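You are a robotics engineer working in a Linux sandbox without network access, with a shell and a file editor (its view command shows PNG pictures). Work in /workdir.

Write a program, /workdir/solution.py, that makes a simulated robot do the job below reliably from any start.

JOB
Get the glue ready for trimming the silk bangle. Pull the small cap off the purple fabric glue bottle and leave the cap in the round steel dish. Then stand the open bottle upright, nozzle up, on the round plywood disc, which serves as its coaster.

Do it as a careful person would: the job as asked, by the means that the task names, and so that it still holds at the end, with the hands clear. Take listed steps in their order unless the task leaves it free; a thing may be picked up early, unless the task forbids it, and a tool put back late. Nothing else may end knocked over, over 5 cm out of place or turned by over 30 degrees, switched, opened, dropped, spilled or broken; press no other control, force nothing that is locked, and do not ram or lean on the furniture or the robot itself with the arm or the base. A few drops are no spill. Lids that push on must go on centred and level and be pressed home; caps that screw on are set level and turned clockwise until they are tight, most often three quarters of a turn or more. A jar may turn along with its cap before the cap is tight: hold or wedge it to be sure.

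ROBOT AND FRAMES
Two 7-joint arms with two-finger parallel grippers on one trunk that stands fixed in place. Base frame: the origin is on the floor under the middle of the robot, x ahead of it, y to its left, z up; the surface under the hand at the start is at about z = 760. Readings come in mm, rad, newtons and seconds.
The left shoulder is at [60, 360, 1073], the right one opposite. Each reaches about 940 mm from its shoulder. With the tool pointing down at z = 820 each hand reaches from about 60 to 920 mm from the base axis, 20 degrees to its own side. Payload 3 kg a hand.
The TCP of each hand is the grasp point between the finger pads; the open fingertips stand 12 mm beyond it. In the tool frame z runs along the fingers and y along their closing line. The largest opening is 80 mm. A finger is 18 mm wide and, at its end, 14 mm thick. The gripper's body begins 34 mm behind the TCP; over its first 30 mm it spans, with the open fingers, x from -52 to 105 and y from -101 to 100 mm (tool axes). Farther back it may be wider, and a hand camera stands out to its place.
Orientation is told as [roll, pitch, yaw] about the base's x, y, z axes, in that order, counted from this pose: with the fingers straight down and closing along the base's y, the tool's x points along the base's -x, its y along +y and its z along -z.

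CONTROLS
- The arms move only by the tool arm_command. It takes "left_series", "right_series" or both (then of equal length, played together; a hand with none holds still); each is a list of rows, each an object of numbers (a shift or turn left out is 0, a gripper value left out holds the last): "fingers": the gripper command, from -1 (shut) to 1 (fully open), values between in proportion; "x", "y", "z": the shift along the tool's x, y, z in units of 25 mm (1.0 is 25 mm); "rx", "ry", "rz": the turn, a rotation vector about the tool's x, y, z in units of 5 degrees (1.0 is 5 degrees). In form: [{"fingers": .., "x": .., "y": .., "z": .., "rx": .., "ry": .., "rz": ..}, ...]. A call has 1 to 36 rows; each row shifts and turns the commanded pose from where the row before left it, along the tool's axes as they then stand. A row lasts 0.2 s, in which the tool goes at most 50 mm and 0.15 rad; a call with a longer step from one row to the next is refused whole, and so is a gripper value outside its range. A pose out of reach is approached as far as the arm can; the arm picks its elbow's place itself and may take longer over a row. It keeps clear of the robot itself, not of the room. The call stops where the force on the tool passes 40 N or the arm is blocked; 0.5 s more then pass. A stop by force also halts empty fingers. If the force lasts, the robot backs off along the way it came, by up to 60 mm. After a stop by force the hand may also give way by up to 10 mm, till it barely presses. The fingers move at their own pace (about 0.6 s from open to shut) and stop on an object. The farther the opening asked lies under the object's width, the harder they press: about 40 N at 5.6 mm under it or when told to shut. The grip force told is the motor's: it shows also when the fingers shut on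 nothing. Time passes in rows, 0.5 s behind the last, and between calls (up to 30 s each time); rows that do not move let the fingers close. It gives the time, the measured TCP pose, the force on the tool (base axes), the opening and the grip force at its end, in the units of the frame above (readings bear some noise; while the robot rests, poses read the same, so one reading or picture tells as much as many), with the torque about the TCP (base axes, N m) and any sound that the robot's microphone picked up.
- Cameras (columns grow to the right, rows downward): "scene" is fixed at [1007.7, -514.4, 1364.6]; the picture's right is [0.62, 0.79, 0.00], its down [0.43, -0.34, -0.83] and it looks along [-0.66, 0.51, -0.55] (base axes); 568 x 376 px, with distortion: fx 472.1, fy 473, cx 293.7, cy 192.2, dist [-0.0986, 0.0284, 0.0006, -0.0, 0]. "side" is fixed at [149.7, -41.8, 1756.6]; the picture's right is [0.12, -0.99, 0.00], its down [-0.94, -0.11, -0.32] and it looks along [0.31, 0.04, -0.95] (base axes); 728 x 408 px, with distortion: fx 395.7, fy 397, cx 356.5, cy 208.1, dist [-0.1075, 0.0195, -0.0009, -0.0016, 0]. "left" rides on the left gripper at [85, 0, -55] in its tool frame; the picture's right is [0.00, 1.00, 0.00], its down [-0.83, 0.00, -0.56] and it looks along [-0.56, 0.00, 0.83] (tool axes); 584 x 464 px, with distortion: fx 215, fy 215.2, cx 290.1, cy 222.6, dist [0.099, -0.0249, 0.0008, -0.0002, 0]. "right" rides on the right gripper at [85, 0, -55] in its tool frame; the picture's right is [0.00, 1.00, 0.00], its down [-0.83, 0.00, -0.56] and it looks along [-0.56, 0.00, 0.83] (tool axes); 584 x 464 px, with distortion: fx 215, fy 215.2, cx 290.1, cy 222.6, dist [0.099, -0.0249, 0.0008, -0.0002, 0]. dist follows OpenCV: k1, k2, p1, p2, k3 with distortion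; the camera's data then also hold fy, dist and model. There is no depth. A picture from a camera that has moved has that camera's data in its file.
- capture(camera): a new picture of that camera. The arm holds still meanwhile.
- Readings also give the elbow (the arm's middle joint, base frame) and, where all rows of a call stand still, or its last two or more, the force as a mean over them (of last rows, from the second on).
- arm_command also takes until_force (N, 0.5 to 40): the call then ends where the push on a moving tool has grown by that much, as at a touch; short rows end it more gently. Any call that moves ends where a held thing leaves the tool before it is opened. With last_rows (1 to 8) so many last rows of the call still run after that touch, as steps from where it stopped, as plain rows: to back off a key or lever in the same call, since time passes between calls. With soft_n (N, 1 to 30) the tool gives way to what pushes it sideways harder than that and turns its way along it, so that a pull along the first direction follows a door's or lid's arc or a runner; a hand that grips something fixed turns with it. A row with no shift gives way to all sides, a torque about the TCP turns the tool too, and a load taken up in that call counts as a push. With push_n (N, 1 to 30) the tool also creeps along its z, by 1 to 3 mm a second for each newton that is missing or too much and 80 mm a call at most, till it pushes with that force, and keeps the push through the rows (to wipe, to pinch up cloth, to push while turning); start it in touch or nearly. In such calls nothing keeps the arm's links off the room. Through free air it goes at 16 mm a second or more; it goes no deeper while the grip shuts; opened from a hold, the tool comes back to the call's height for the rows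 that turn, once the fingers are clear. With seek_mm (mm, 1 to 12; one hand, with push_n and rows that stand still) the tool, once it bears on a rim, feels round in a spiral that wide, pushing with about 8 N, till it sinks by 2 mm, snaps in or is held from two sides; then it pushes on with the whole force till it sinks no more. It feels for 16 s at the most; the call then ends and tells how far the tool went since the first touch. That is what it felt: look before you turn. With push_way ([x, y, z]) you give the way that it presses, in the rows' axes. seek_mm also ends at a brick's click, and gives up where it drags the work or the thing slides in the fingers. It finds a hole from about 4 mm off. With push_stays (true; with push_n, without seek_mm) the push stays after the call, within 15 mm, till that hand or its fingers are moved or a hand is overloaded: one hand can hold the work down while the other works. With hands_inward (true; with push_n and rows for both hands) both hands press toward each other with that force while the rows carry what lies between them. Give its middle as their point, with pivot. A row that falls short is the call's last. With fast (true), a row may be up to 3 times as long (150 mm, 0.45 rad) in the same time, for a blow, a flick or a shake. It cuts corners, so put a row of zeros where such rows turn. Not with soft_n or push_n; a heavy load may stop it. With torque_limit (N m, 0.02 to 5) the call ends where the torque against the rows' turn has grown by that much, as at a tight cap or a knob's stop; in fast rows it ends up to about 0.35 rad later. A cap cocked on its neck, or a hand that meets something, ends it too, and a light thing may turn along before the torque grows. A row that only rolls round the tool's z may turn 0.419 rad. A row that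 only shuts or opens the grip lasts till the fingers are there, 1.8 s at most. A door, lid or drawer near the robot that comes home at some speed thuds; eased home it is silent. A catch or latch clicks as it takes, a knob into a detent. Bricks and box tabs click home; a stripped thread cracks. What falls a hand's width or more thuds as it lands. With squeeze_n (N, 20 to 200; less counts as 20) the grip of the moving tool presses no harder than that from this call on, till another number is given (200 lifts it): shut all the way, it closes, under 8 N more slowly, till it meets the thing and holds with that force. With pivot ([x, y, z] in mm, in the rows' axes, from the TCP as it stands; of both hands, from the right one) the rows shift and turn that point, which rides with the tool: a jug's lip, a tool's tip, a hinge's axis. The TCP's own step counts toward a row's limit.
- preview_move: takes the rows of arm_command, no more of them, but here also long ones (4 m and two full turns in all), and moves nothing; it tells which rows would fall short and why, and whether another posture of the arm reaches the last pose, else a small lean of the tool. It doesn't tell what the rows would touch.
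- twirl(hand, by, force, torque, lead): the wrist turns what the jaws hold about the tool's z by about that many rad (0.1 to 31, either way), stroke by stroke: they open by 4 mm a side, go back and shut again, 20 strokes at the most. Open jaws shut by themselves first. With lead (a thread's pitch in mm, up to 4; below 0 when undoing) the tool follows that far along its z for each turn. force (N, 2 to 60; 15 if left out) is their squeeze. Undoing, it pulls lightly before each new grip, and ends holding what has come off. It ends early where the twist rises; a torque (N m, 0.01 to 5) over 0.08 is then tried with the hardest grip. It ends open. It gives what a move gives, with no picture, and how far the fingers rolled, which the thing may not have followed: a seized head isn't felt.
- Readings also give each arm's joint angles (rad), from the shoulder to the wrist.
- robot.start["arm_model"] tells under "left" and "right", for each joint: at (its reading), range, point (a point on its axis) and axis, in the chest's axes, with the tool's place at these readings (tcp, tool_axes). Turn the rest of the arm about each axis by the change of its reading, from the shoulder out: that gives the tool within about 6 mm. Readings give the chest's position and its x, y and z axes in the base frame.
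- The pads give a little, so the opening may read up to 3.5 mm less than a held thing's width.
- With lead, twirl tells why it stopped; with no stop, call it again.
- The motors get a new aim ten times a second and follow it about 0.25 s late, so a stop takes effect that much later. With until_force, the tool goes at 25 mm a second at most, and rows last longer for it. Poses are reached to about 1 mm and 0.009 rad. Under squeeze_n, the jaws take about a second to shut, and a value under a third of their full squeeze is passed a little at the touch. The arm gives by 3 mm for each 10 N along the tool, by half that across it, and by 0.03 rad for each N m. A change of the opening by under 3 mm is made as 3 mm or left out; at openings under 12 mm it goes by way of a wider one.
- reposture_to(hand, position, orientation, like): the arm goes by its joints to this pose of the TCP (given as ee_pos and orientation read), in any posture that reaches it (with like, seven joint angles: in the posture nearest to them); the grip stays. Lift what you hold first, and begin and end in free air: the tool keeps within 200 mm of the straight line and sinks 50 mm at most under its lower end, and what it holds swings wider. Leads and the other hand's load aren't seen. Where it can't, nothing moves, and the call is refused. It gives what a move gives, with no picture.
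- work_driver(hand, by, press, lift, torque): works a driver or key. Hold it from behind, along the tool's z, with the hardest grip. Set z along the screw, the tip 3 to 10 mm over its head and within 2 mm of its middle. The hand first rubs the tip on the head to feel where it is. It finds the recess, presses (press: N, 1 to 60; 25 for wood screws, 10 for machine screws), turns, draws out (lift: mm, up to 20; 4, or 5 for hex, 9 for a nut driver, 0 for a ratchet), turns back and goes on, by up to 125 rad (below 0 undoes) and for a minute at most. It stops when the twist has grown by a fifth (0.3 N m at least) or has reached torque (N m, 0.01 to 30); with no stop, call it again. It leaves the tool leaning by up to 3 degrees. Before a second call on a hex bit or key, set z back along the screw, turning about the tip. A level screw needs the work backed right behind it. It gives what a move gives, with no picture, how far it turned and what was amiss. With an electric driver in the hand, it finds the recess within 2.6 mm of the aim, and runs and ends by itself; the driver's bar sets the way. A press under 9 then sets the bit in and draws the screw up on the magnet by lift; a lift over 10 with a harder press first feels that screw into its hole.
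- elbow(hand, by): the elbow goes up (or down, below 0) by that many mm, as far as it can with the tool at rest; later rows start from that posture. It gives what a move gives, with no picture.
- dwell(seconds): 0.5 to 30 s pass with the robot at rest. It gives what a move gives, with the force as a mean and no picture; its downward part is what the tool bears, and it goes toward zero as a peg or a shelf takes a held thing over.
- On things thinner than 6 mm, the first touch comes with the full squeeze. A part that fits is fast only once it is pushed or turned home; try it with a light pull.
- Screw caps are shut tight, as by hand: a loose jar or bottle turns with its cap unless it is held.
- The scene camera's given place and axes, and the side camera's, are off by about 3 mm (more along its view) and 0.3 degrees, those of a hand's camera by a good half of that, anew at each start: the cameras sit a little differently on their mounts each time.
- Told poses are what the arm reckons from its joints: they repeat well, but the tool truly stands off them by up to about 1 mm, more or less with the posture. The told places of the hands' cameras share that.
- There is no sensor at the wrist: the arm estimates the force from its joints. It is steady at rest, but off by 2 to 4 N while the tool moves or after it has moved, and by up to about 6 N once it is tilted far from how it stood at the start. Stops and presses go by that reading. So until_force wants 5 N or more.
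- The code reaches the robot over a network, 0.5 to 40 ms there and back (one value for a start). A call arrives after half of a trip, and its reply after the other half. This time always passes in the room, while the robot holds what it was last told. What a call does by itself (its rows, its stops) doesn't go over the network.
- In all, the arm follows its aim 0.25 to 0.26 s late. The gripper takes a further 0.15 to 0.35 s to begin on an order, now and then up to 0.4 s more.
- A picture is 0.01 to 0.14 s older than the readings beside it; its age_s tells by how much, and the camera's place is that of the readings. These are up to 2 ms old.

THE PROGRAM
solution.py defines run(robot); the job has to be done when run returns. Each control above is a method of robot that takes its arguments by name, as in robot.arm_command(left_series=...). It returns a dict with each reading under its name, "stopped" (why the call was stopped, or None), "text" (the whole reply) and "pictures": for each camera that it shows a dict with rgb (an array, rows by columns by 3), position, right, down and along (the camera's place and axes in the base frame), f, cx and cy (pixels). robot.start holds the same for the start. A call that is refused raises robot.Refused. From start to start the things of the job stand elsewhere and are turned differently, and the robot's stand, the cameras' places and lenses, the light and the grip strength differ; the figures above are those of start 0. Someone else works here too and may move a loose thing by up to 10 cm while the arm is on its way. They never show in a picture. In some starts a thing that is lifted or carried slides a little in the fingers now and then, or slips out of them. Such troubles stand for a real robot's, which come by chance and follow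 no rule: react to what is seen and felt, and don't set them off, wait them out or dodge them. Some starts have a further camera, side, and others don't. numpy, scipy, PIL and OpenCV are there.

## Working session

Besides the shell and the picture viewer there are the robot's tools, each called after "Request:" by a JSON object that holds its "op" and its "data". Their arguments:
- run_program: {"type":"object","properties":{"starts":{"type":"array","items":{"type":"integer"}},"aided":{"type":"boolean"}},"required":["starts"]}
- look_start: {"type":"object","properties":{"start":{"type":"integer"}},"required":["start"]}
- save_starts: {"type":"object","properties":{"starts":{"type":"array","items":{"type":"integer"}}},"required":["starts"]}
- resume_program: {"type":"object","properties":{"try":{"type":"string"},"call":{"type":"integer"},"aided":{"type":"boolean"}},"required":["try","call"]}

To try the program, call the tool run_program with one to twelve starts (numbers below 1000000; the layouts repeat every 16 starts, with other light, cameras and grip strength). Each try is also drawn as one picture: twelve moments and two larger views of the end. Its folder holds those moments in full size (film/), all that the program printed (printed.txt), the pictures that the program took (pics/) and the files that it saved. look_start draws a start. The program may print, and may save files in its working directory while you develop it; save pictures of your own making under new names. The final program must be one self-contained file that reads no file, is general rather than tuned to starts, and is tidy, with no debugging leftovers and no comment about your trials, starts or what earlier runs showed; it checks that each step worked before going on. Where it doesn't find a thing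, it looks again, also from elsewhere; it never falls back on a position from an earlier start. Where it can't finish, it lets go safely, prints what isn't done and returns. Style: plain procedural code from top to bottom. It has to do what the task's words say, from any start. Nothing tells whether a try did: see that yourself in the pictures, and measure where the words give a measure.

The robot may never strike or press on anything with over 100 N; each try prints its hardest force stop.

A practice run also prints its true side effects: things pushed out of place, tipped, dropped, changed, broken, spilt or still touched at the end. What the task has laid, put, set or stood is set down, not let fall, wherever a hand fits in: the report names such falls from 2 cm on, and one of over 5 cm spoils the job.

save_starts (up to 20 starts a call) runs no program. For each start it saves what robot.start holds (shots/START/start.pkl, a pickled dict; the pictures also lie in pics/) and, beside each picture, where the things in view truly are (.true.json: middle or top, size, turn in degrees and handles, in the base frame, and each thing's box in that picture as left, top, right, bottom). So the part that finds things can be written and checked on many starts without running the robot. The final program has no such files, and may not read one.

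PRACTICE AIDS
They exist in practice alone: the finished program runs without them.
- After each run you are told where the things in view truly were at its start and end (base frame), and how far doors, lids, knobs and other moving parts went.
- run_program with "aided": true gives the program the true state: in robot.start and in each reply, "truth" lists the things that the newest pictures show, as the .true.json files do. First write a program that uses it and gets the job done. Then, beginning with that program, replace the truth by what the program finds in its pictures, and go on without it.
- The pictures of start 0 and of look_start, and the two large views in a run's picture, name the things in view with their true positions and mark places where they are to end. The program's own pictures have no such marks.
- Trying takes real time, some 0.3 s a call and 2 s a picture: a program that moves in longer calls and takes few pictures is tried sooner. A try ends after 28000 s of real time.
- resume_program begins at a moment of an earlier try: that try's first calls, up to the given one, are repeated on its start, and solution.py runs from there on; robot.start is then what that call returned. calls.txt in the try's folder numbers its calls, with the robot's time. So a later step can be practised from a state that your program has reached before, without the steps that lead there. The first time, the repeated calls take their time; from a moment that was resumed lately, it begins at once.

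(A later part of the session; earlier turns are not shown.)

Request:
{"op": "run_program", "data": {"starts": [200,201,202,203,204,205,206,207]}}

```text
start 200: the program ran to its end; ended at 97 s after 71 calls; force stops 0; side effects: none; picture: runs/024_start200/film.png
truly, at the start (base frame, mm): fabric glue bottle middle [682.0, 103.0, 779.0], turned 94.0 degrees; steel dish middle [558.0, 292.0, 776.0], turned -148.0 degrees; plywood pendant disc middle [607.0, -31.0, 761.0], turned -18.0 degrees; pearl bead chain middle [679.0, 224.0, 761.0]; peacock silk bangle middle [751.0, 242.0, 766.0], turned -90.0 degrees; gold ball chain middle [723.0, 201.0, 761.0]; glue cap middle [619.0, 99.0, 779.0], turned 94.0 degrees; silk strand middle [700.0, 529.0, 761.0]; silk strand middle [636.0, 551.0, 761.0]; oval stone middle [656.0, -243.0, 765.0], turned -83.0 degrees; round stone middle [671.0, -180.0, 765.0], turned 35.0 degrees; oval stone middle [670.0, -229.0, 765.0], turned -11.0 degrees; round stone middle [677.0, -193.0, 765.0], turned -14.0 degrees; round stone middle [683.0, -209.0, 765.0], turned 57.0 degrees; tweezer leg middle [673.0, -100.0, 764.0], turned to -0.0 degrees (shut 0.0, open 5.0); stone tray middle [685.0, -225.0, 767.0], turned -90.0 degrees
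truly, at the end (base frame, mm): fabric glue bottle middle [608.0, -32.0, 836.0], turned -16.0 degrees; steel dish middle [558.0, 292.0, 776.0], turned -148.0 degrees; plywood pendant disc middle [607.0, -31.0, 761.0], turned -18.0 degrees; round stone middle [677.0, -193.0, 765.0], turned -14.0 degrees; tweezer leg middle [673.0, -100.0, 764.0], turned to -0.0 degrees (shut 0.0, open 5.0); tweezers middle [685.0, -94.0, 764.0], turned -2.0 degrees; round stone middle [683.0, -209.0, 765.0], turned 57.0 degrees; oval stone middle [670.0, -229.0, 765.0], turned -11.0 degrees; oval stone middle [706.0, -180.0, 765.0], turned -57.0 degrees; stone tray middle [685.0, -225.0, 767.0], turned -90.0 degrees; round stone middle [717.0, -208.0, 765.0], turned -21.0 degrees; glue cap middle [558.0, 290.0, 772.0], turned -86.0 degrees; pearl bead chain middle [679.0, 224.0, 761.0]; gold ball chain middle [723.0, 201.0, 761.0]; plastic bangle middle [736.0, 46.0, 766.0], turned -90.0 degrees; peacock silk bangle middle [751.0, 242.0, 766.0], turned -90.0 degrees
truly, parts that move: tweezer leg turns from 0 (shut) to 5 (open) degrees: -0 at the start, -0 to -0 on the way, -0 at the end
The job is done.

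start 201: the program ran to its end; ended at 95 s after 71 calls; force stops 0; side effects: none; picture: runs/024_start201/film.png
truly, at the start (base frame, mm): fabric glue bottle middle [682.0, 3.0, 779.0], turned 94.0 degrees; steel dish middle [488.0, 305.0, 776.0], turned -21.0 degrees; plywood pendant disc middle [492.0, -122.0, 761.0], turned 134.0 degrees; tweezer leg middle [673.0, -199.0, 764.0], turned to -0.0 degrees (shut 0.0, open 5.0); tweezers middle [685.0, -194.0, 764.0], turned -2.0 degrees; round stone middle [671.0, -280.0, 765.0], turned 35.0 degrees; round stone middle [677.0, -293.0, 765.0], turned -14.0 degrees; oval stone middle [656.0, -343.0, 765.0], turned -83.0 degrees; round stone middle [683.0, -309.0, 765.0], turned 57.0 degrees; oval stone middle [670.0, -329.0, 765.0], turned -11.0 degrees; oval stone middle [706.0, -280.0, 765.0], turned -57.0 degrees; stone tray middle [685.0, -325.0, 767.0], turned -90.0 degrees; oval stone middle [704.0, -300.0, 765.0], turned 33.0 degrees; oval stone middle [686.0, -337.0, 765.0], turned -80.0 degrees; round stone middle [697.0, -328.0, 765.0], turned 70.0 degrees; glue cap middle [619.0, -1.0, 779.0], turned 94.0 degrees
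truly, at the end (base frame, mm): fabric glue bottle middle [493.0, -124.0, 836.0], turned -15.0 degrees; steel dish middle [488.0, 305.0, 776.0], turned -21.0 degrees; plywood pendant disc middle [492.0, -122.0, 761.0], turned 134.0 degrees; tweezer leg middle [673.0, -199.0, 764.0], turned to -0.0 degrees (shut 0.0, open 5.0); tweezers middle [685.0, -194.0, 764.0], turned -2.0 degrees; stone tray middle [685.0, -325.0, 767.0], turned -90.0 degrees; round stone middle [717.0, -308.0, 765.0], turned -21.0 degrees; pearl bead chain middle [679.0, 124.0, 761.0]; glue cap middle [484.0, 305.0, 772.0], turned -87.0 degrees; gold ball chain middle [723.0, 101.0, 761.0]; plastic bangle middle [736.0, -54.0, 766.0], turned -90.0 degrees; peacock silk bangle middle [751.0, 142.0, 766.0], turned -90.0 degrees; cotton swab middle [790.0, -425.0, 762.0], turned -10.0 degrees; silver thread end middle [792.0, 53.0, 760.0]; silk thread spool middle [803.0, -20.0, 774.0], turned 166.0 degrees; cotton swab middle [790.0, -445.0, 762.0], turned 4.0 degrees
truly, parts that move: tweezer leg turns from 0 (shut) to 5 (open) degrees: -0 at the start, -0 to -0 on the way, -0 at the end
The job is done.

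start 202: the program ran to its end; ended at 296 s after 206 calls; force stops 0; side effects: none; picture: runs/024_start202/film.png
truly, at the start (base frame, mm): fabric glue bottle middle [632.0, 53.0, 779.0], turned 94.0 degrees; steel dish middle [482.0, 287.0, 776.0], turned -57.0 degrees; plywood pendant disc middle [351.0, -258.0, 761.0], turned -24.0 degrees; round stone middle [627.0, -243.0, 765.0], turned -14.0 degrees; round stone middle [621.0, -230.0, 765.0], turned 35.0 degrees; round stone middle [632.0, -259.0, 765.0], turned 57.0 degrees; white stone strip middle [640.0, -230.0, 765.0], turned 59.0 degrees; oval stone middle [620.0, -279.0, 765.0], turned -11.0 degrees; oval stone middle [654.0, -250.0, 765.0], turned 33.0 degrees; oval stone middle [656.0, -230.0, 765.0], turned -57.0 degrees; round stone middle [647.0, -278.0, 765.0], turned 70.0 degrees; stone tray middle [635.0, -275.0, 767.0], turned -90.0 degrees; oval stone middle [636.0, -287.0, 765.0], turned -80.0 degrees; oval stone middle [605.0, -293.0, 765.0], turned -83.0 degrees; round stone middle [667.0, -258.0, 765.0], turned -21.0 degrees; red stone strip middle [672.0, -228.0, 765.0], turned -81.0 degrees
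truly, at the end (base frame, mm): fabric glue bottle middle [351.0, -259.0, 836.0], turned 167.0 degrees; steel dish middle [482.0, 287.0, 776.0], turned -57.0 degrees; plywood pendant disc middle [351.0, -258.0, 761.0], turned -24.0 degrees; oval stone middle [605.0, -293.0, 765.0], turned -83.0 degrees; blue stone strip middle [622.0, -309.0, 765.0], turned -8.0 degrees; oval stone middle [620.0, -279.0, 765.0], turned -11.0 degrees; oval stone middle [636.0, -287.0, 765.0], turned -80.0 degrees; stone tray middle [635.0, -275.0, 767.0], turned -90.0 degrees; round stone middle [632.0, -259.0, 765.0], turned 57.0 degrees; round stone middle [627.0, -243.0, 765.0], turned -14.0 degrees; round stone middle [621.0, -230.0, 765.0], turned 35.0 degrees; round stone middle [647.0, -278.0, 765.0], turned 70.0 degrees; white stone strip middle [640.0, -230.0, 765.0], turned 59.0 degrees; tweezers middle [635.0, -144.0, 764.0], turned -2.0 degrees; tweezer leg middle [623.0, -150.0, 764.0], turned to -0.0 degrees (shut 0.0, open 5.0); oval stone middle [654.0, -250.0, 765.0], turned 33.0 degrees
truly, parts that move: tweezer leg turns from 0 (shut) to 5 (open) degrees: -0 at the start, -0 to -0 on the way, -0 at the end
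Trying again: the bottle slipped out of the right hand
Trying again: the bottle slipped out of the right hand
Trying again: the bottle slipped out of the right hand
Trying again: the bottle slipped out of the right hand
Trying again: the bottle slipped out of the right hand
Trying again: the bottle slipped out of the right hand
The job is done.

start 203: the program ran to its end; ended at 99 s after 72 calls; force stops 0; side effects: none; picture: runs/024_start203/film.png
truly, at the start (base frame, mm): fabric glue bottle middle [682.0, 103.0, 779.0], turned 94.0 degrees; steel dish middle [576.0, 225.0, 776.0], turned -79.0 degrees; plywood pendant disc middle [520.0, 95.0, 761.0], turned 20.0 degrees; tweezer leg middle [673.0, -100.0, 764.0], turned to -0.0 degrees (shut 0.0, open 5.0); tweezers middle [685.0, -94.0, 764.0], turned -2.0 degrees; round stone middle [671.0, -180.0, 765.0], turned 35.0 degrees; round stone middle [677.0, -193.0, 765.0], turned -14.0 degrees; white stone strip middle [690.0, -180.0, 765.0], turned 59.0 degrees; oval stone middle [706.0, -180.0, 765.0], turned -57.0 degrees; round stone middle [683.0, -209.0, 765.0], turned 57.0 degrees; oval stone middle [704.0, -200.0, 765.0], turned 33.0 degrees; red stone strip middle [722.0, -178.0, 765.0], turned -81.0 degrees; oval stone middle [670.0, -229.0, 765.0], turned -11.0 degrees; oval stone middle [656.0, -243.0, 765.0], turned -83.0 degrees; stone tray middle [685.0, -225.0, 767.0], turned -90.0 degrees; round stone middle [717.0, -208.0, 765.0], turned -21.0 degrees
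truly, at the end (base frame, mm): fabric glue bottle middle [521.0, 92.0, 836.0], turned -15.0 degrees; steel dish middle [576.0, 225.0, 776.0], turned -79.0 degrees; plywood pendant disc middle [520.0, 95.0, 761.0], turned 20.0 degrees; glue cap middle [573.0, 223.0, 772.0], turned -87.0 degrees; tweezers middle [685.0, -94.0, 764.0], turned -2.0 degrees; tweezer leg middle [673.0, -100.0, 764.0], turned to -0.0 degrees (shut 0.0, open 5.0); round stone middle [671.0, -180.0, 765.0], turned 35.0 degrees; pearl bead chain middle [679.0, 224.0, 761.0]; plastic bangle middle [736.0, 46.0, 766.0], turned -90.0 degrees; round stone middle [677.0, -193.0, 765.0], turned -14.0 degrees; oval stone middle [706.0, -180.0, 765.0], turned -57.0 degrees; round stone middle [683.0, -209.0, 765.0], turned 57.0 degrees; gold chain offcut middle [713.0, 252.0, 761.0], turned -90.0 degrees; oval stone middle [670.0, -229.0, 765.0], turned -11.0 degrees; oval stone middle [704.0, -200.0, 765.0], turned 33.0 degrees; gold chain offcut middle [725.0, 277.0, 761.0], turned -90.0 degrees
truly, parts that move: tweezer leg turns from 0 (shut) to 5 (open) degrees: -0 at the start, -0 to -0 on the way, -0 at the end
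The job is done.

start 204: the program ran to its end; ended at 96 s after 71 calls; force stops 0; side effects: none; picture: runs/024_start204/film.png
truly, at the start (base frame, mm): fabric glue bottle middle [682.0, 103.0, 779.0], turned 94.0 degrees; steel dish middle [415.0, 406.0, 776.0], turned 147.0 degrees; plywood pendant disc middle [394.0, 12.0, 761.0], turned 37.0 degrees; tweezer leg middle [673.0, -99.0, 764.0], turned to -0.0 degrees (shut 0.0, open 5.0); tweezers middle [685.0, -94.0, 764.0], turned -2.0 degrees; round stone middle [671.0, -180.0, 765.0], turned 35.0 degrees; round stone middle [677.0, -193.0, 765.0], turned -14.0 degrees; oval stone middle [656.0, -243.0, 765.0], turned -83.0 degrees; oval stone middle [670.0, -229.0, 765.0], turned -11.0 degrees; round stone middle [683.0, -209.0, 765.0], turned 57.0 degrees; oval stone middle [706.0, -180.0, 765.0], turned -57.0 degrees; stone tray middle [685.0, -225.0, 767.0], turned -90.0 degrees; oval stone middle [704.0, -200.0, 765.0], turned 33.0 degrees; oval stone middle [686.0, -237.0, 765.0], turned -80.0 degrees; round stone middle [697.0, -228.0, 765.0], turned 70.0 degrees; round stone middle [717.0, -208.0, 765.0], turned -21.0 degrees
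truly, at the end (base frame, mm): fabric glue bottle middle [395.0, 10.0, 836.0], turned -15.0 degrees; steel dish middle [415.0, 406.0, 776.0], turned 147.0 degrees; plywood pendant disc middle [394.0, 12.0, 761.0], turned 37.0 degrees; glue cap middle [412.0, 406.0, 772.0], turned -87.0 degrees; tweezer leg middle [673.0, -99.0, 764.0], turned to -0.0 degrees (shut 0.0, open 5.0); tweezers middle [685.0, -94.0, 764.0], turned -2.0 degrees; stone tray middle [685.0, -225.0, 767.0], turned -90.0 degrees; pearl bead chain middle [679.0, 224.0, 761.0]; plastic bangle middle [736.0, 46.0, 766.0], turned -90.0 degrees
truly, parts that move: tweezer leg turns from 0 (shut) to 5 (open) degrees: -0 at the start, -0 to -0 on the way, -0 at the end; kitchen scale tare button slides from 0 (shut) to 2 (open) mm: -0 at the start, -0 to -0 on the way, -0 at the end
The job is done.

start 205: the program ran to its end; ended at 98 s after 72 calls; force stops 0; side effects: none; picture: runs/024_start205/film.png
truly, at the start (base frame, mm): fabric glue bottle middle [732.0, 53.0, 779.0], turned 94.0 degrees; steel dish middle [443.0, 8.0, 776.0], turned 75.0 degrees; plywood pendant disc middle [509.0, -186.0, 761.0], turned 25.0 degrees; pearl bead chain middle [729.0, 174.0, 761.0]; gold ball chain middle [773.0, 151.0, 761.0]; peacock silk bangle middle [801.0, 192.0, 766.0], turned -90.0 degrees; glue cap middle [669.0, 49.0, 779.0], turned 94.0 degrees; round stone middle [721.0, -230.0, 765.0], turned 35.0 degrees; oval stone middle [705.0, -293.0, 765.0], turned -83.0 degrees; tweezer leg middle [723.0, -150.0, 764.0], turned to -0.0 degrees (shut 0.0, open 5.0); tweezers middle [735.0, -144.0, 764.0], turned -2.0 degrees; white stone strip middle [740.0,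 -230.0, 765.0], turned 59.0 degrees; stone tray middle [735.0, -275.0, 767.0], turned -90.0 degrees; plastic bangle middle [785.0, -4.0, 766.0], turned -90.0 degrees; silk strand middle [750.0, 479.0, 761.0]; oval stone middle [736.0, -287.0, 765.0], turned -80.0 degrees
truly, at the end (base frame, mm): fabric glue bottle middle [510.0, -188.0, 836.0], turned -15.0 degrees; steel dish middle [443.0, 8.0, 776.0], turned 75.0 degrees; plywood pendant disc middle [509.0, -186.0, 761.0], turned 25.0 degrees; glue cap middle [440.0, 7.0, 772.0], turned -84.0 degrees; round stone middle [721.0, -230.0, 765.0], turned 35.0 degrees; stone tray middle [735.0, -275.0, 767.0], turned -90.0 degrees; oval stone middle [756.0, -230.0, 765.0], turned -57.0 degrees; round stone middle [767.0, -258.0, 765.0], turned -21.0 degrees; tweezer leg middle [723.0, -150.0, 764.0], turned to -0.0 degrees (shut 0.0, open 5.0); tweezers middle [735.0, -144.0, 764.0], turned -2.0 degrees; red stone strip middle [772.0, -228.0, 765.0], turned -81.0 degrees; plastic bangle middle [785.0, -4.0, 766.0], turned -90.0 degrees; pearl bead chain middle [729.0, 174.0, 761.0]; cotton swab middle [840.0, -375.0, 762.0], turned -10.0 degrees; cotton swab middle [840.0, -395.0, 762.0], turned 4.0 degrees; gold ball chain middle [773.0, 151.0, 761.0]
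truly, parts that move: tweezer leg turns from 0 (shut) to 5 (open) degrees: -0 at the start, -0 to -0 on the way, -0 at the end; glue gun trigger turns from 0 (shut) to 22 (open) degrees: -0 at the start, -0 to -0 on the way, -0 at the end
The job is done.

start 206: the program ran to its end; ended at 96 s after 71 calls; force stops 0; side effects: none; picture: runs/024_start206/film.png
truly, at the start (base frame, mm): fabric glue bottle middle [682.0, 103.0, 779.0], turned 94.0 degrees; steel dish middle [456.0, 390.0, 776.0], turned -168.0 degrees; plywood pendant disc middle [645.0, 14.0, 761.0], turned -114.0 degrees; pearl bead chain middle [679.0, 224.0, 761.0]; round stone middle [671.0, -180.0, 765.0], turned 35.0 degrees; white stone strip middle [690.0, -180.0, 765.0], turned 59.0 degrees; round stone middle [677.0, -193.0, 765.0], turned -14.0 degrees; oval stone middle [706.0, -180.0, 765.0], turned -57.0 degrees; red stone strip middle [722.0, -178.0, 765.0], turned -81.0 degrees; tweezer leg middle [673.0, -99.0, 764.0], turned to -0.0 degrees (shut 0.0, open 5.0); round stone middle [683.0, -209.0, 765.0], turned 57.0 degrees; oval stone middle [704.0, -200.0, 765.0], turned 33.0 degrees; tweezers middle [685.0, -94.0, 764.0], turned -2.0 degrees; round stone middle [717.0, -208.0, 765.0], turned -21.0 degrees; oval stone middle [670.0, -229.0, 765.0], turned -11.0 degrees; round stone middle [697.0, -228.0, 765.0], turned 70.0 degrees
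truly, at the end (base frame, mm): fabric glue bottle middle [646.0, 12.0, 836.0], turned -15.0 degrees; steel dish middle [456.0, 390.0, 776.0], turned -168.0 degrees; plywood pendant disc middle [645.0, 14.0, 761.0], turned -114.0 degrees; tweezer leg middle [673.0, -99.0, 764.0], turned to -0.0 degrees (shut 0.0, open 5.0); tweezers middle [685.0, -94.0, 764.0], turned -2.0 degrees; pearl bead chain middle [679.0, 224.0, 761.0]; stone tray middle [685.0, -225.0, 767.0], turned -90.0 degrees; gold ball chain middle [723.0, 201.0, 761.0]; peacock silk bangle middle [751.0, 242.0, 766.0], turned -90.0 degrees; plastic bangle middle [736.0, 46.0, 766.0], turned -90.0 degrees; gold chain offcut middle [772.0, 196.0, 761.0], turned -90.0 degrees; green stone strip middle [781.0, 193.0, 761.0], turned -164.0 degrees; gold chain offcut middle [788.0, 198.0, 761.0], turned -90.0 degrees; silver thread end middle [792.0, 153.0, 760.0]; silk thread spool middle [803.0, 80.0, 774.0], turned 166.0 degrees; lid middle [930.0, -185.0, 844.0], turned -90.0 degrees
truly, parts that move: tweezer leg turns from 0 (shut) to 5 (open) degrees: -0 at the start, -0 to -0 on the way, -0 at the end
The job is done.

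start 207: the program ran to its end; ended at 96 s after 71 calls; force stops 0; side effects: none; picture: runs/024_start207/film.png
truly, at the start (base frame, mm): fabric glue bottle middle [632.0, 53.0, 779.0], turned 94.0 degrees; steel dish middle [463.0, 374.0, 776.0], turned 159.0 degrees; plywood pendant disc middle [445.0, 40.0, 761.0], turned -1.0 degrees; tweezer leg middle [623.0, -150.0, 764.0], turned to -0.0 degrees (shut 0.0, open 5.0); tweezers middle [635.0, -144.0, 764.0], turned -2.0 degrees; round stone middle [621.0, -230.0, 765.0], turned 35.0 degrees; white stone strip middle [640.0, -230.0, 765.0], turned 59.0 degrees; oval stone middle [656.0, -230.0, 765.0], turned -57.0 degrees; red stone strip middle [672.0, -228.0, 765.0], turned -81.0 degrees; round stone middle [627.0, -243.0, 765.0], turned -14.0 degrees; oval stone middle [654.0, -250.0, 765.0], turned 33.0 degrees; round stone middle [632.0, -259.0, 765.0], turned 57.0 degrees; round stone middle [667.0, -258.0, 765.0], turned -21.0 degrees; oval stone middle [620.0, -279.0, 765.0], turned -11.0 degrees; stone tray middle [635.0, -275.0, 767.0], turned -90.0 degrees; round stone middle [647.0, -278.0, 765.0], turned 70.0 degrees
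truly, at the end (base frame, mm): fabric glue bottle middle [446.0, 40.0, 836.0], turned -16.0 degrees; steel dish middle [463.0, 374.0, 776.0], turned 159.0 degrees; plywood pendant disc middle [445.0, 40.0, 761.0], turned -1.0 degrees; glue cap middle [463.0, 370.0, 772.0], turned -88.0 degrees; tweezers middle [635.0, -144.0, 764.0], turned -2.0 degrees; tweezer leg middle [623.0, -150.0, 764.0], turned to -0.0 degrees (shut 0.0, open 5.0); pearl bead chain middle [629.0, 174.0, 761.0]; plastic bangle middle [685.0, -4.0, 766.0], turned -90.0 degrees; gold chain offcut middle [663.0, 202.0, 761.0], turned -90.0 degrees; stone tray middle [635.0, -275.0, 767.0], turned -90.0 degrees; gold ball chain middle [673.0, 151.0, 761.0]; peacock silk bangle middle [701.0, 192.0, 766.0], turned -90.0 degrees; silk thread spool middle [753.0, 30.0, 774.0], turned 166.0 degrees; silver thread end middle [742.0, 103.0, 760.0]; silk strand middle [586.0, 501.0, 761.0]; silk thread spool middle [790.0, 51.0, 774.0], turned 165.0 degrees
truly, parts that move: tweezer leg turns from 0 (shut) to 5 (open) degrees: -0 at the start, -0 to -0 on the way, -0 at the end
The job is done.
```

Request:
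{"op": "run_program", "data": {"starts": [208,209,210,211,212,213,214,215]}}

```text
start 208: the program ran to its end; ended at 228 s after 153 calls; force stops 0; side effects: none; picture: runs/025_start208/film.png
truly, at the start (base frame, mm): fabric glue bottle middle [682.0, 53.0, 779.0], turned 94.0 degrees; steel dish middle [454.0, 283.0, 776.0], turned 175.0 degrees; plywood pendant disc middle [384.0, -287.0, 761.0], turned 149.0 degrees; oval stone middle [655.0, -293.0, 765.0], turned -83.0 degrees; pearl bead chain middle [679.0, 174.0, 761.0]; oval stone middle [670.0, -279.0, 765.0], turned -11.0 degrees; round stone middle [671.0, -230.0, 765.0], turned 35.0 degrees; round stone middle [677.0, -243.0, 765.0], turned -14.0 degrees; round stone middle [682.0, -259.0, 765.0], turned 57.0 degrees; oval stone middle [686.0, -287.0, 765.0], turned -80.0 degrees; stone tray middle [685.0, -275.0, 767.0], turned -90.0 degrees; glue cap middle [619.0, 49.0, 779.0], turned 94.0 degrees; white stone strip middle [690.0, -230.0, 765.0], turned 59.0 degrees; round stone middle [697.0, -278.0, 765.0], turned 70.0 degrees; gold ball chain middle [723.0, 151.0, 761.0]; peacock silk bangle middle [751.0, 192.0, 766.0], turned -90.0 degrees
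truly, at the end (base frame, mm): fabric glue bottle middle [384.0, -289.0, 836.0], turned -8.0 degrees; steel dish middle [454.0, 283.0, 776.0], turned 175.0 degrees; plywood pendant disc middle [384.0, -287.0, 761.0], turned 149.0 degrees; oval stone middle [655.0, -293.0, 765.0], turned -83.0 degrees; blue stone strip middle [672.0, -309.0, 765.0], turned -8.0 degrees; oval stone middle [670.0, -279.0, 765.0], turned -11.0 degrees; oval stone middle [686.0, -287.0, 765.0], turned -80.0 degrees; stone tray middle [685.0, -275.0, 767.0], turned -90.0 degrees; round stone middle [682.0, -259.0, 765.0], turned 57.0 degrees; round stone middle [677.0, -243.0, 765.0], turned -14.0 degrees; tweezers middle [685.0, -144.0, 764.0], turned -2.0 degrees; tweezer leg middle [673.0, -150.0, 764.0], turned to -0.0 degrees (shut 0.0, open 5.0); round stone middle [671.0, -230.0, 765.0], turned 35.0 degrees; round stone middle [697.0, -278.0, 765.0], turned 70.0 degrees; white stone strip middle [690.0, -230.0, 765.0], turned 59.0 degrees; oval stone middle [704.0, -250.0, 765.0], turned 33.0 degrees
truly, parts that move: tweezer leg turns from 0 (shut) to 5 (open) degrees: -0 at the start, -0 to -0 on the way, -0 at the end
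Trying again: the bottle slipped out of the right hand
Trying again: the bottle slipped out of the right hand
Trying again: the bottle slipped out of the right hand
The job is done.

start 209: the program ran to its end; ended at 105 s after 73 calls; force stops 0; side effects: none; picture: runs/025_start209/film.png
truly, at the start (base frame, mm): fabric glue bottle middle [682.0, 53.0, 779.0], turned 94.0 degrees; steel dish middle [428.0, -33.0, 776.0], turned 27.0 degrees; plywood pendant disc middle [633.0, 124.0, 761.0], turned -91.0 degrees; round stone middle [671.0, -230.0, 765.0], turned 35.0 degrees; round stone middle [677.0, -243.0, 765.0], turned -14.0 degrees; round stone middle [682.0, -259.0, 765.0], turned 57.0 degrees; oval stone middle [670.0, -279.0, 765.0], turned -11.0 degrees; oval stone middle [655.0, -293.0, 765.0], turned -83.0 degrees; oval stone middle [704.0, -250.0, 765.0], turned 33.0 degrees; oval stone middle [706.0, -230.0, 765.0], turned -57.0 degrees; stone tray middle [685.0, -275.0, 767.0], turned -90.0 degrees; oval stone middle [686.0, -287.0, 765.0], turned -80.0 degrees; round stone middle [697.0, -278.0, 765.0], turned 70.0 degrees; round stone middle [717.0, -258.0, 765.0], turned -21.0 degrees; blue stone strip middle [672.0, -309.0, 765.0], turned -8.0 degrees; tweezer leg middle [673.0, -150.0, 764.0], turned to -0.0 degrees (shut 0.0, open 5.0)
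truly, at the end (base frame, mm): fabric glue bottle middle [633.0, 126.0, 836.0], turned -15.0 degrees; steel dish middle [428.0, -33.0, 776.0], turned 27.0 degrees; plywood pendant disc middle [633.0, 124.0, 761.0], turned -91.0 degrees; plastic bangle middle [735.0, -4.0, 766.0], turned -90.0 degrees; silk thread spool middle [803.0, 30.0, 774.0], turned 166.0 degrees; pearl bead chain middle [679.0, 174.0, 761.0]; tweezers middle [685.0, -144.0, 764.0], turned -2.0 degrees; gold chain offcut middle [725.0, 227.0, 761.0], turned -90.0 degrees; tweezer leg middle [673.0, -150.0, 764.0], turned to -0.0 degrees (shut 0.0, open 5.0); gold ball chain middle [723.0, 151.0, 761.0]; silver thread end middle [792.0, 103.0, 760.0]; peacock silk bangle middle [751.0, 192.0, 766.0], turned -90.0 degrees; silk thread spool middle [840.0, 51.0, 774.0], turned 165.0 degrees; glue cap middle [423.0, -34.0, 772.0], turned -84.0 degrees; silk strand middle [636.0, 501.0, 761.0]; silk strand middle [700.0, 479.0, 761.0]
truly, parts that move: tweezer leg turns from 0 (shut) to 5 (open) degrees: -0 at the start, -0 to -0 on the way, -0 at the end
The job is done.

start 210: the program ran to its end; ended at 150 s after 110 calls; force stops 0; side effects: none; picture: runs/025_start210/film.png
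truly, at the start (base frame, mm): fabric glue bottle middle [682.0, 53.0, 779.0], turned 94.0 degrees; steel dish middle [578.0, 167.0, 776.0], turned 35.0 degrees; plywood pendant disc middle [614.0, -58.0, 761.0], turned -117.0 degrees; round stone middle [671.0, -230.0, 765.0], turned 35.0 degrees; round stone middle [677.0, -243.0, 765.0], turned -14.0 degrees; tweezer leg middle [673.0, -150.0, 764.0], turned to -0.0 degrees (shut 0.0, open 5.0); tweezers middle [685.0, -144.0, 764.0], turned -2.0 degrees; round stone middle [682.0, -259.0, 765.0], turned 57.0 degrees; oval stone middle [655.0, -293.0, 765.0], turned -83.0 degrees; oval stone middle [670.0, -279.0, 765.0], turned -11.0 degrees; oval stone middle [706.0, -230.0, 765.0], turned -57.0 degrees; stone tray middle [685.0, -275.0, 767.0], turned -90.0 degrees; oval stone middle [704.0, -250.0, 765.0], turned 33.0 degrees; oval stone middle [686.0, -287.0, 765.0], turned -80.0 degrees; round stone middle [697.0, -278.0, 765.0], turned 70.0 degrees; red stone strip middle [722.0, -228.0, 765.0], turned -81.0 degrees
truly, at the end (base frame, mm): fabric glue bottle middle [615.0, -60.0, 836.0], turned -31.0 degrees; steel dish middle [578.0, 167.0, 776.0], turned 36.0 degrees; plywood pendant disc middle [614.0, -58.0, 761.0], turned -117.0 degrees; glue cap middle [580.0, 168.0, 772.0], turned -85.0 degrees; tweezer leg middle [673.0, -150.0, 764.0], turned to -0.0 degrees (shut 0.0, open 5.0); tweezers middle [685.0, -144.0, 764.0], turned -2.0 degrees; round stone middle [671.0, -230.0, 765.0], turned 35.0 degrees; round stone middle [677.0, -243.0, 765.0], turned -14.0 degrees; oval stone middle [706.0, -230.0, 765.0], turned -57.0 degrees; round stone middle [682.0, -259.0, 765.0], turned 57.0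 degrees; oval stone middle [704.0, -250.0, 765.0], turned 33.0 degrees; oval stone middle [670.0, -279.0, 765.0], turned -11.0 degrees; red stone strip middle [722.0, -228.0, 765.0], turned -81.0 degrees; oval stone middle [655.0, -293.0, 765.0], turned -83.0 degrees; stone tray middle [685.0, -275.0, 767.0], turned -90.0 degrees; round stone middle [697.0, -278.0, 765.0], turned 70.0 degrees
truly, parts that move: tweezer leg turns from 0 (shut) to 5 (open) degrees: -0 at the start, -0 to -0 on the way, -0 at the end
Trying again: the bottle slipped out of the right hand
Trying again: the bottle slipped out of the right hand
The job is done.

start 211: the program ran to its end; ended at 96 s after 71 calls; force stops 0; side effects: none; picture: runs/025_start211/film.png
truly, at the start (base frame, mm): fabric glue bottle middle [682.0, 3.0, 779.0], turned 94.0 degrees; steel dish middle [436.0, 274.0, 776.0], turned 133.0 degrees; plywood pendant disc middle [561.0, -193.0, 761.0], turned 27.0 degrees; tweezer leg middle [673.0, -200.0, 764.0], turned to -0.0 degrees (shut 0.0, open 5.0); tweezers middle [685.0, -194.0, 764.0], turned -2.0 degrees; round stone middle [671.0, -280.0, 765.0], turned 35.0 degrees; round stone middle [677.0, -293.0, 765.0], turned -14.0 degrees; white stone strip middle [690.0, -280.0, 765.0], turned 59.0 degrees; oval stone middle [655.0, -343.0, 765.0], turned -83.0 degrees; round stone middle [682.0, -309.0, 765.0], turned 57.0 degrees; oval stone middle [670.0, -329.0, 765.0], turned -11.0 degrees; oval stone middle [706.0, -280.0, 765.0], turned -57.0 degrees; stone tray middle [685.0, -325.0, 767.0], turned -90.0 degrees; oval stone middle [704.0, -300.0, 765.0], turned 33.0 degrees; oval stone middle [686.0, -337.0,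 765.0], turned -80.0 degrees; round stone middle [697.0, -328.0, 765.0], turned 70.0 degrees
truly, at the end (base frame, mm): fabric glue bottle middle [562.0, -194.0, 836.0], turned -15.0 degrees; steel dish middle [436.0, 274.0, 776.0], turned 133.0 degrees; plywood pendant disc middle [561.0, -193.0, 761.0], turned 27.0 degrees; round stone middle [671.0, -280.0, 765.0], turned 35.0 degrees; round stone middle [677.0, -293.0, 765.0], turned -14.0 degrees; round stone middle [682.0, -309.0, 765.0], turned 57.0 degrees; stone tray middle [685.0, -325.0, 767.0], turned -90.0 degrees; white stone strip middle [690.0, -280.0, 765.0], turned 59.0 degrees; oval stone middle [704.0, -300.0, 765.0], turned 33.0 degrees; oval stone middle [706.0, -280.0, 765.0], turned -57.0 degrees; round stone middle [717.0, -308.0, 765.0], turned -21.0 degrees; tweezer leg middle [673.0, -200.0, 764.0], turned to -0.0 degrees (shut 0.0, open 5.0); tweezers middle [685.0, -194.0, 764.0], turned -2.0 degrees; thread wisp middle [706.0, -43.0, 767.0]; plastic bangle middle [735.0, -54.0, 766.0], turned -90.0 degrees; pearl bead chain middle [679.0, 124.0, 761.0]
truly, parts that move: tweezer leg turns from 0 (shut) to 5 (open) degrees: -0 at the start, -0 to -0 on the way, -0 at the end
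The job is done.

start 212: the program ran to its end; ended at 129 s after 95 calls; force stops 0; side effects: none; picture: runs/025_start212/film.png
truly, at the start (base frame, mm): fabric glue bottle middle [732.0, 3.0, 779.0], turned 94.0 degrees; steel dish middle [460.0, 261.0, 776.0], turned 83.0 degrees; plywood pendant disc middle [553.0, -135.0, 761.0], turned -33.0 degrees; pearl bead chain middle [729.0, 124.0, 761.0]; glue cap middle [669.0, -1.0, 779.0], turned 94.0 degrees; gold ball chain middle [773.0, 101.0, 761.0]; peacock silk bangle middle [801.0, 142.0, 766.0], turned -90.0 degrees; silver thread end middle [842.0, 53.0, 760.0]; silk strand middle [686.0, 451.0, 761.0]; silk strand middle [750.0, 429.0, 761.0]; plastic bangle middle [785.0, -54.0, 766.0], turned -90.0 degrees; tweezer leg middle [723.0, -200.0, 764.0], turned to -0.0 degrees (shut 0.0, open 5.0); tweezers middle [735.0, -194.0, 764.0], turned -2.0 degrees; silk thread spool middle [853.0, -20.0, 774.0], turned 166.0 degrees; white stone strip middle [740.0, -280.0, 765.0], turned 59.0 degrees; silk thread spool middle [890.0, 1.0, 774.0], turned 165.0 degrees
truly, at the end (base frame, mm): fabric glue bottle middle [553.0, -135.0, 836.0], turned 14.0 degrees; steel dish middle [460.0, 261.0, 776.0], turned 83.0 degrees; plywood pendant disc middle [553.0, -135.0, 761.0], turned -33.0 degrees; tweezer leg middle [723.0, -200.0, 764.0], turned to -0.0 degrees (shut 0.0, open 5.0); tweezers middle [735.0, -194.0, 764.0], turned -2.0 degrees; stone tray middle [735.0, -325.0, 767.0], turned -90.0 degrees; glue cap middle [460.0, 264.0, 772.0], turned -92.0 degrees; pearl bead chain middle [729.0, 124.0, 761.0]; gold ball chain middle [773.0, 101.0, 761.0]; plastic bangle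 middle [785.0, -54.0, 766.0], turned -90.0 degrees; peacock silk bangle middle [801.0, 142.0, 766.0], turned -90.0 degrees; cotton swab middle [840.0, -425.0, 762.0], turned -10.0 degrees; silver thread end middle [842.0, 53.0, 760.0]; cotton swab middle [840.0, -445.0, 762.0], turned 4.0 degrees; silk thread spool middle [853.0, -20.0, 774.0], turned 166.0 degrees
truly, parts that move: tweezer leg turns from 0 (shut) to 5 (open) degrees: -0 at the start, -0 to -0 on the way, -0 at the end
Trying again: the bottle slipped out of the right hand
The job is done.

start 213: the program ran to its end; ended at 101 s after 74 calls; force stops 0; side effects: none; picture: runs/025_start213/film.png
truly, at the start (base frame, mm): fabric glue bottle middle [632.0, 53.0, 779.0], turned 94.0 degrees; steel dish middle [363.0, 293.0, 776.0], turned -10.0 degrees; plywood pendant disc middle [478.0, -63.0, 761.0], turned 120.0 degrees; round stone middle [621.0, -230.0, 765.0], turned 35.0 degrees; round stone middle [627.0, -243.0, 765.0], turned -14.0 degrees; white stone strip middle [640.0, -230.0, 765.0], turned 59.0 degrees; round stone middle [632.0, -259.0, 765.0], turned 57.0 degrees; oval stone middle [620.0, -279.0, 765.0], turned -11.0 degrees; oval stone middle [656.0, -230.0, 765.0], turned -57.0 degrees; oval stone middle [654.0, -250.0, 765.0], turned 33.0 degrees; oval stone middle [605.0, -293.0, 765.0], turned -83.0 degrees; stone tray middle [635.0, -275.0, 767.0], turned -90.0 degrees; round stone middle [647.0, -278.0, 765.0], turned 70.0 degrees; oval stone middle [636.0, -287.0, 765.0], turned -80.0 degrees; red stone strip middle [672.0, -228.0, 765.0], turned -81.0 degrees; round stone middle [667.0, -258.0, 765.0], turned -21.0 degrees
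truly, at the end (base frame, mm): fabric glue bottle middle [479.0, -65.0, 836.0], turned -16.0 degrees; steel dish middle [363.0, 293.0, 776.0], turned -10.0 degrees; plywood pendant disc middle [478.0, -63.0, 761.0], turned 120.0 degrees; tweezer leg middle [623.0, -150.0, 764.0], turned to -0.0 degrees (shut 0.0, open 5.0); round stone middle [621.0, -230.0, 765.0], turned 35.0 degrees; tweezers middle [635.0, -144.0, 764.0], turned -2.0 degrees; round stone middle [627.0, -243.0, 765.0], turned -14.0 degrees; oval stone middle [605.0, -293.0, 765.0], turned -83.0 degrees; oval stone middle [620.0, -279.0, 765.0], turned -11.0 degrees; round stone middle [632.0, -259.0, 765.0], turned 57.0 degrees; oval stone middle [656.0, -230.0, 765.0], turned -57.0 degrees; stone tray middle [635.0, -275.0, 767.0], turned -90.0 degrees; oval stone middle [654.0, -250.0, 765.0], turned 33.0 degrees; oval stone middle [636.0, -287.0, 765.0], turned -80.0 degrees; blue stone strip middle [622.0, -309.0, 765.0], turned -8.0 degrees; round stone middle [647.0, -278.0, 765.0], turned 70.0 degrees
truly, parts that move: tweezer leg turns from 0 (shut) to 5 (open) degrees: -0 at the start, -0 to -0 on the way, -0 at the end
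The job is done.

start 214: the program ran to its end; ended at 108 s after 79 calls; force stops 0; side effects: none; picture: runs/025_start214/film.png
truly, at the start (base frame, mm): fabric glue bottle middle [732.0, 53.0, 779.0], turned 94.0 degrees; steel dish middle [543.0, 149.0, 776.0], turned -139.0 degrees; plywood pendant disc middle [575.0, -291.0, 761.0], turned -131.0 degrees; pearl bead chain middle [729.0, 174.0, 761.0]; glue cap middle [669.0, 49.0, 779.0], turned 94.0 degrees; oval stone middle [706.0, -293.0, 765.0], turned -83.0 degrees; gold ball chain middle [773.0, 151.0, 761.0]; oval stone middle [720.0, -279.0, 765.0], turned -11.0 degrees; peacock silk bangle middle [801.0, 192.0, 766.0], turned -90.0 degrees; round stone middle [721.0, -230.0, 765.0], turned 35.0 degrees; round stone middle [727.0, -243.0, 765.0], turned -14.0 degrees; round stone middle [733.0, -259.0, 765.0], turned 57.0 degrees; oval stone middle [736.0, -287.0, 765.0], turned -80.0 degrees; stone tray middle [735.0, -275.0, 767.0], turned -90.0 degrees; round stone middle [747.0, -278.0, 765.0], turned 70.0 degrees; white stone strip middle [740.0, -230.0, 765.0], turned 59.0 degrees
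truly, at the end (base frame, mm): fabric glue bottle middle [578.0, -295.0, 836.0], turned -14.0 degrees; steel dish middle [543.0, 149.0, 776.0], turned -139.0 degrees; plywood pendant disc middle [575.0, -291.0, 761.0], turned -131.0 degrees; oval stone middle [706.0, -293.0, 765.0], turned -83.0 degrees; oval stone middle [720.0, -279.0, 765.0], turned -11.0 degrees; tweezers middle [735.0, -144.0, 764.0], turned -2.0 degrees; tweezer leg middle [723.0, -149.0, 764.0], turned to -0.0 degrees (shut 0.0, open 5.0); oval stone middle [736.0, -287.0, 765.0], turned -80.0 degrees; stone tray middle [735.0, -275.0, 767.0], turned -90.0 degrees; round stone middle [747.0, -278.0, 765.0], turned 70.0 degrees; round stone middle [733.0, -259.0, 765.0], turned 57.0 degrees; round stone middle [721.0, -230.0, 765.0], turned 35.0 degrees; round stone middle [727.0, -243.0, 765.0], turned -14.0 degrees; oval stone middle [754.0, -250.0, 765.0], turned 33.0 degrees; white stone strip middle [740.0, -230.0, 765.0], turned 59.0 degrees; round stone middle [767.0, -258.0, 765.0], turned -21.0 degrees
truly, parts that move: tweezer leg turns from 0 (shut) to 5 (open) degrees: -0 at the start, -0 to -0 on the way, -0 at the end
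The job is done.

start 215: the program ran to its end; ended at 96 s after 71 calls; force stops 0; side effects: none; picture: runs/025_start215/film.png
truly, at the start (base frame, mm): fabric glue bottle middle [632.0, 103.0, 779.0], turned 94.0 degrees; steel dish middle [412.0, 318.0, 776.0], turned 111.0 degrees; plywood pendant disc middle [465.0, 32.0, 761.0], turned 175.0 degrees; round stone middle [621.0, -180.0, 765.0], turned 35.0 degrees; white stone strip middle [640.0, -180.0, 765.0], turned 59.0 degrees; round stone middle [627.0, -193.0, 765.0], turned -14.0 degrees; oval stone middle [656.0, -180.0, 765.0], turned -57.0 degrees; tweezer leg middle [623.0, -100.0, 764.0], turned to -0.0 degrees (shut 0.0, open 5.0); tweezers middle [635.0, -94.0, 764.0], turned -2.0 degrees; red stone strip middle [672.0, -178.0, 765.0], turned -81.0 degrees; round stone middle [633.0, -209.0, 765.0], turned 57.0 degrees; oval stone middle [654.0, -200.0, 765.0], turned 33.0 degrees; round stone middle [667.0, -208.0, 765.0], turned -21.0 degrees; oval stone middle [620.0, -229.0, 765.0], turned -11.0 degrees; stone tray middle [635.0, -225.0, 767.0], turned -90.0 degrees; round stone middle [647.0, -228.0, 765.0], turned 70.0 degrees
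truly, at the end (base frame, mm): fabric glue bottle middle [466.0, 31.0, 836.0], turned -16.0 degrees; steel dish middle [412.0, 318.0, 776.0], turned 111.0 degrees; plywood pendant disc middle [465.0, 32.0, 761.0], turned 175.0 degrees; glue cap middle [406.0, 318.0, 772.0], turned -87.0 degrees; tweezers middle [635.0, -94.0, 764.0], turned -2.0 degrees; tweezer leg middle [623.0, -100.0, 764.0], turned to -0.0 degrees (shut 0.0, open 5.0); round stone middle [621.0, -180.0, 765.0], turned 35.0 degrees; round stone middle [627.0, -193.0, 765.0], turned -14.0 degrees; round stone middle [633.0, -209.0, 765.0], turned 57.0 degrees; oval stone middle [606.0, -243.0, 765.0], turned -83.0 degrees; oval stone middle [620.0, -229.0, 765.0], turned -11.0 degrees; oval stone middle [656.0, -180.0, 765.0], turned -57.0 degrees; pearl bead chain middle [629.0, 224.0, 761.0]; oval stone middle [654.0, -200.0, 765.0], turned 33.0 degrees; stone tray middle [635.0, -225.0, 767.0], turned -90.0 degrees; oval stone middle [636.0, -237.0, 765.0], turned -80.0 degrees
truly, parts that move: tweezer leg turns from 0 (shut) to 5 (open) degrees: -0 at the start, -0 to -0 on the way, -0 at the end
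The job is done.
```

View /workdir/runs/024_start202/film.png

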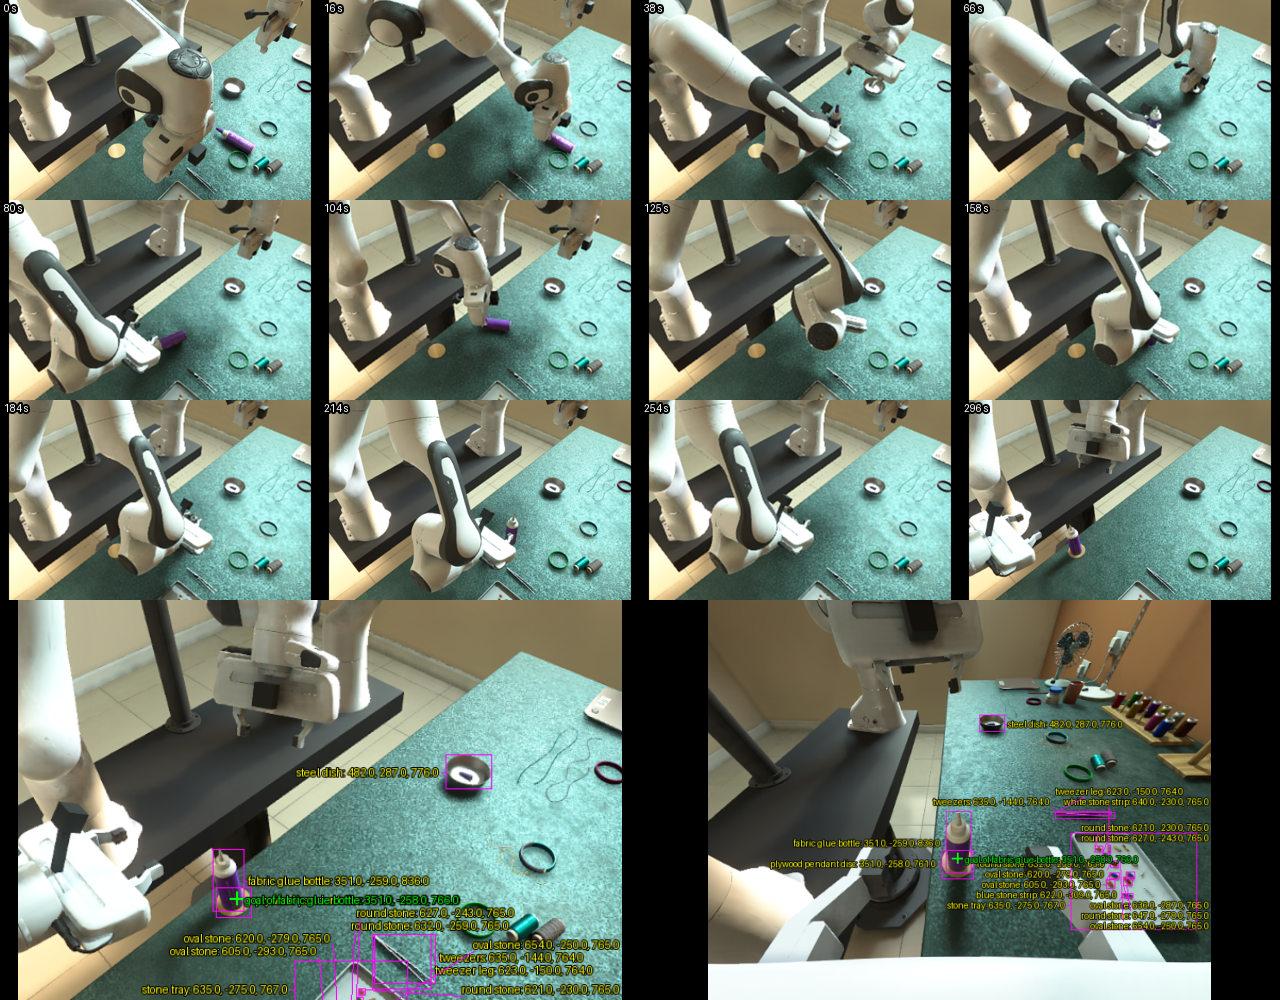

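```bash
cd /workdir; python dev/endsheet.py dev/pics/ends_024_025.png 024 025; python - <<'E'
from PIL import Image
a=[Image.open(f'runs/025_start{s}/film.png').crop((0,0,1280,600)) for s in (208,210,212)]
o=Image.new('RGB',(1280,1800))
for i,x in enumerate(a): o.paste(x,(0,600*i))
o.save('dev/pics/o.png')
E
```

```text
(no output)
```

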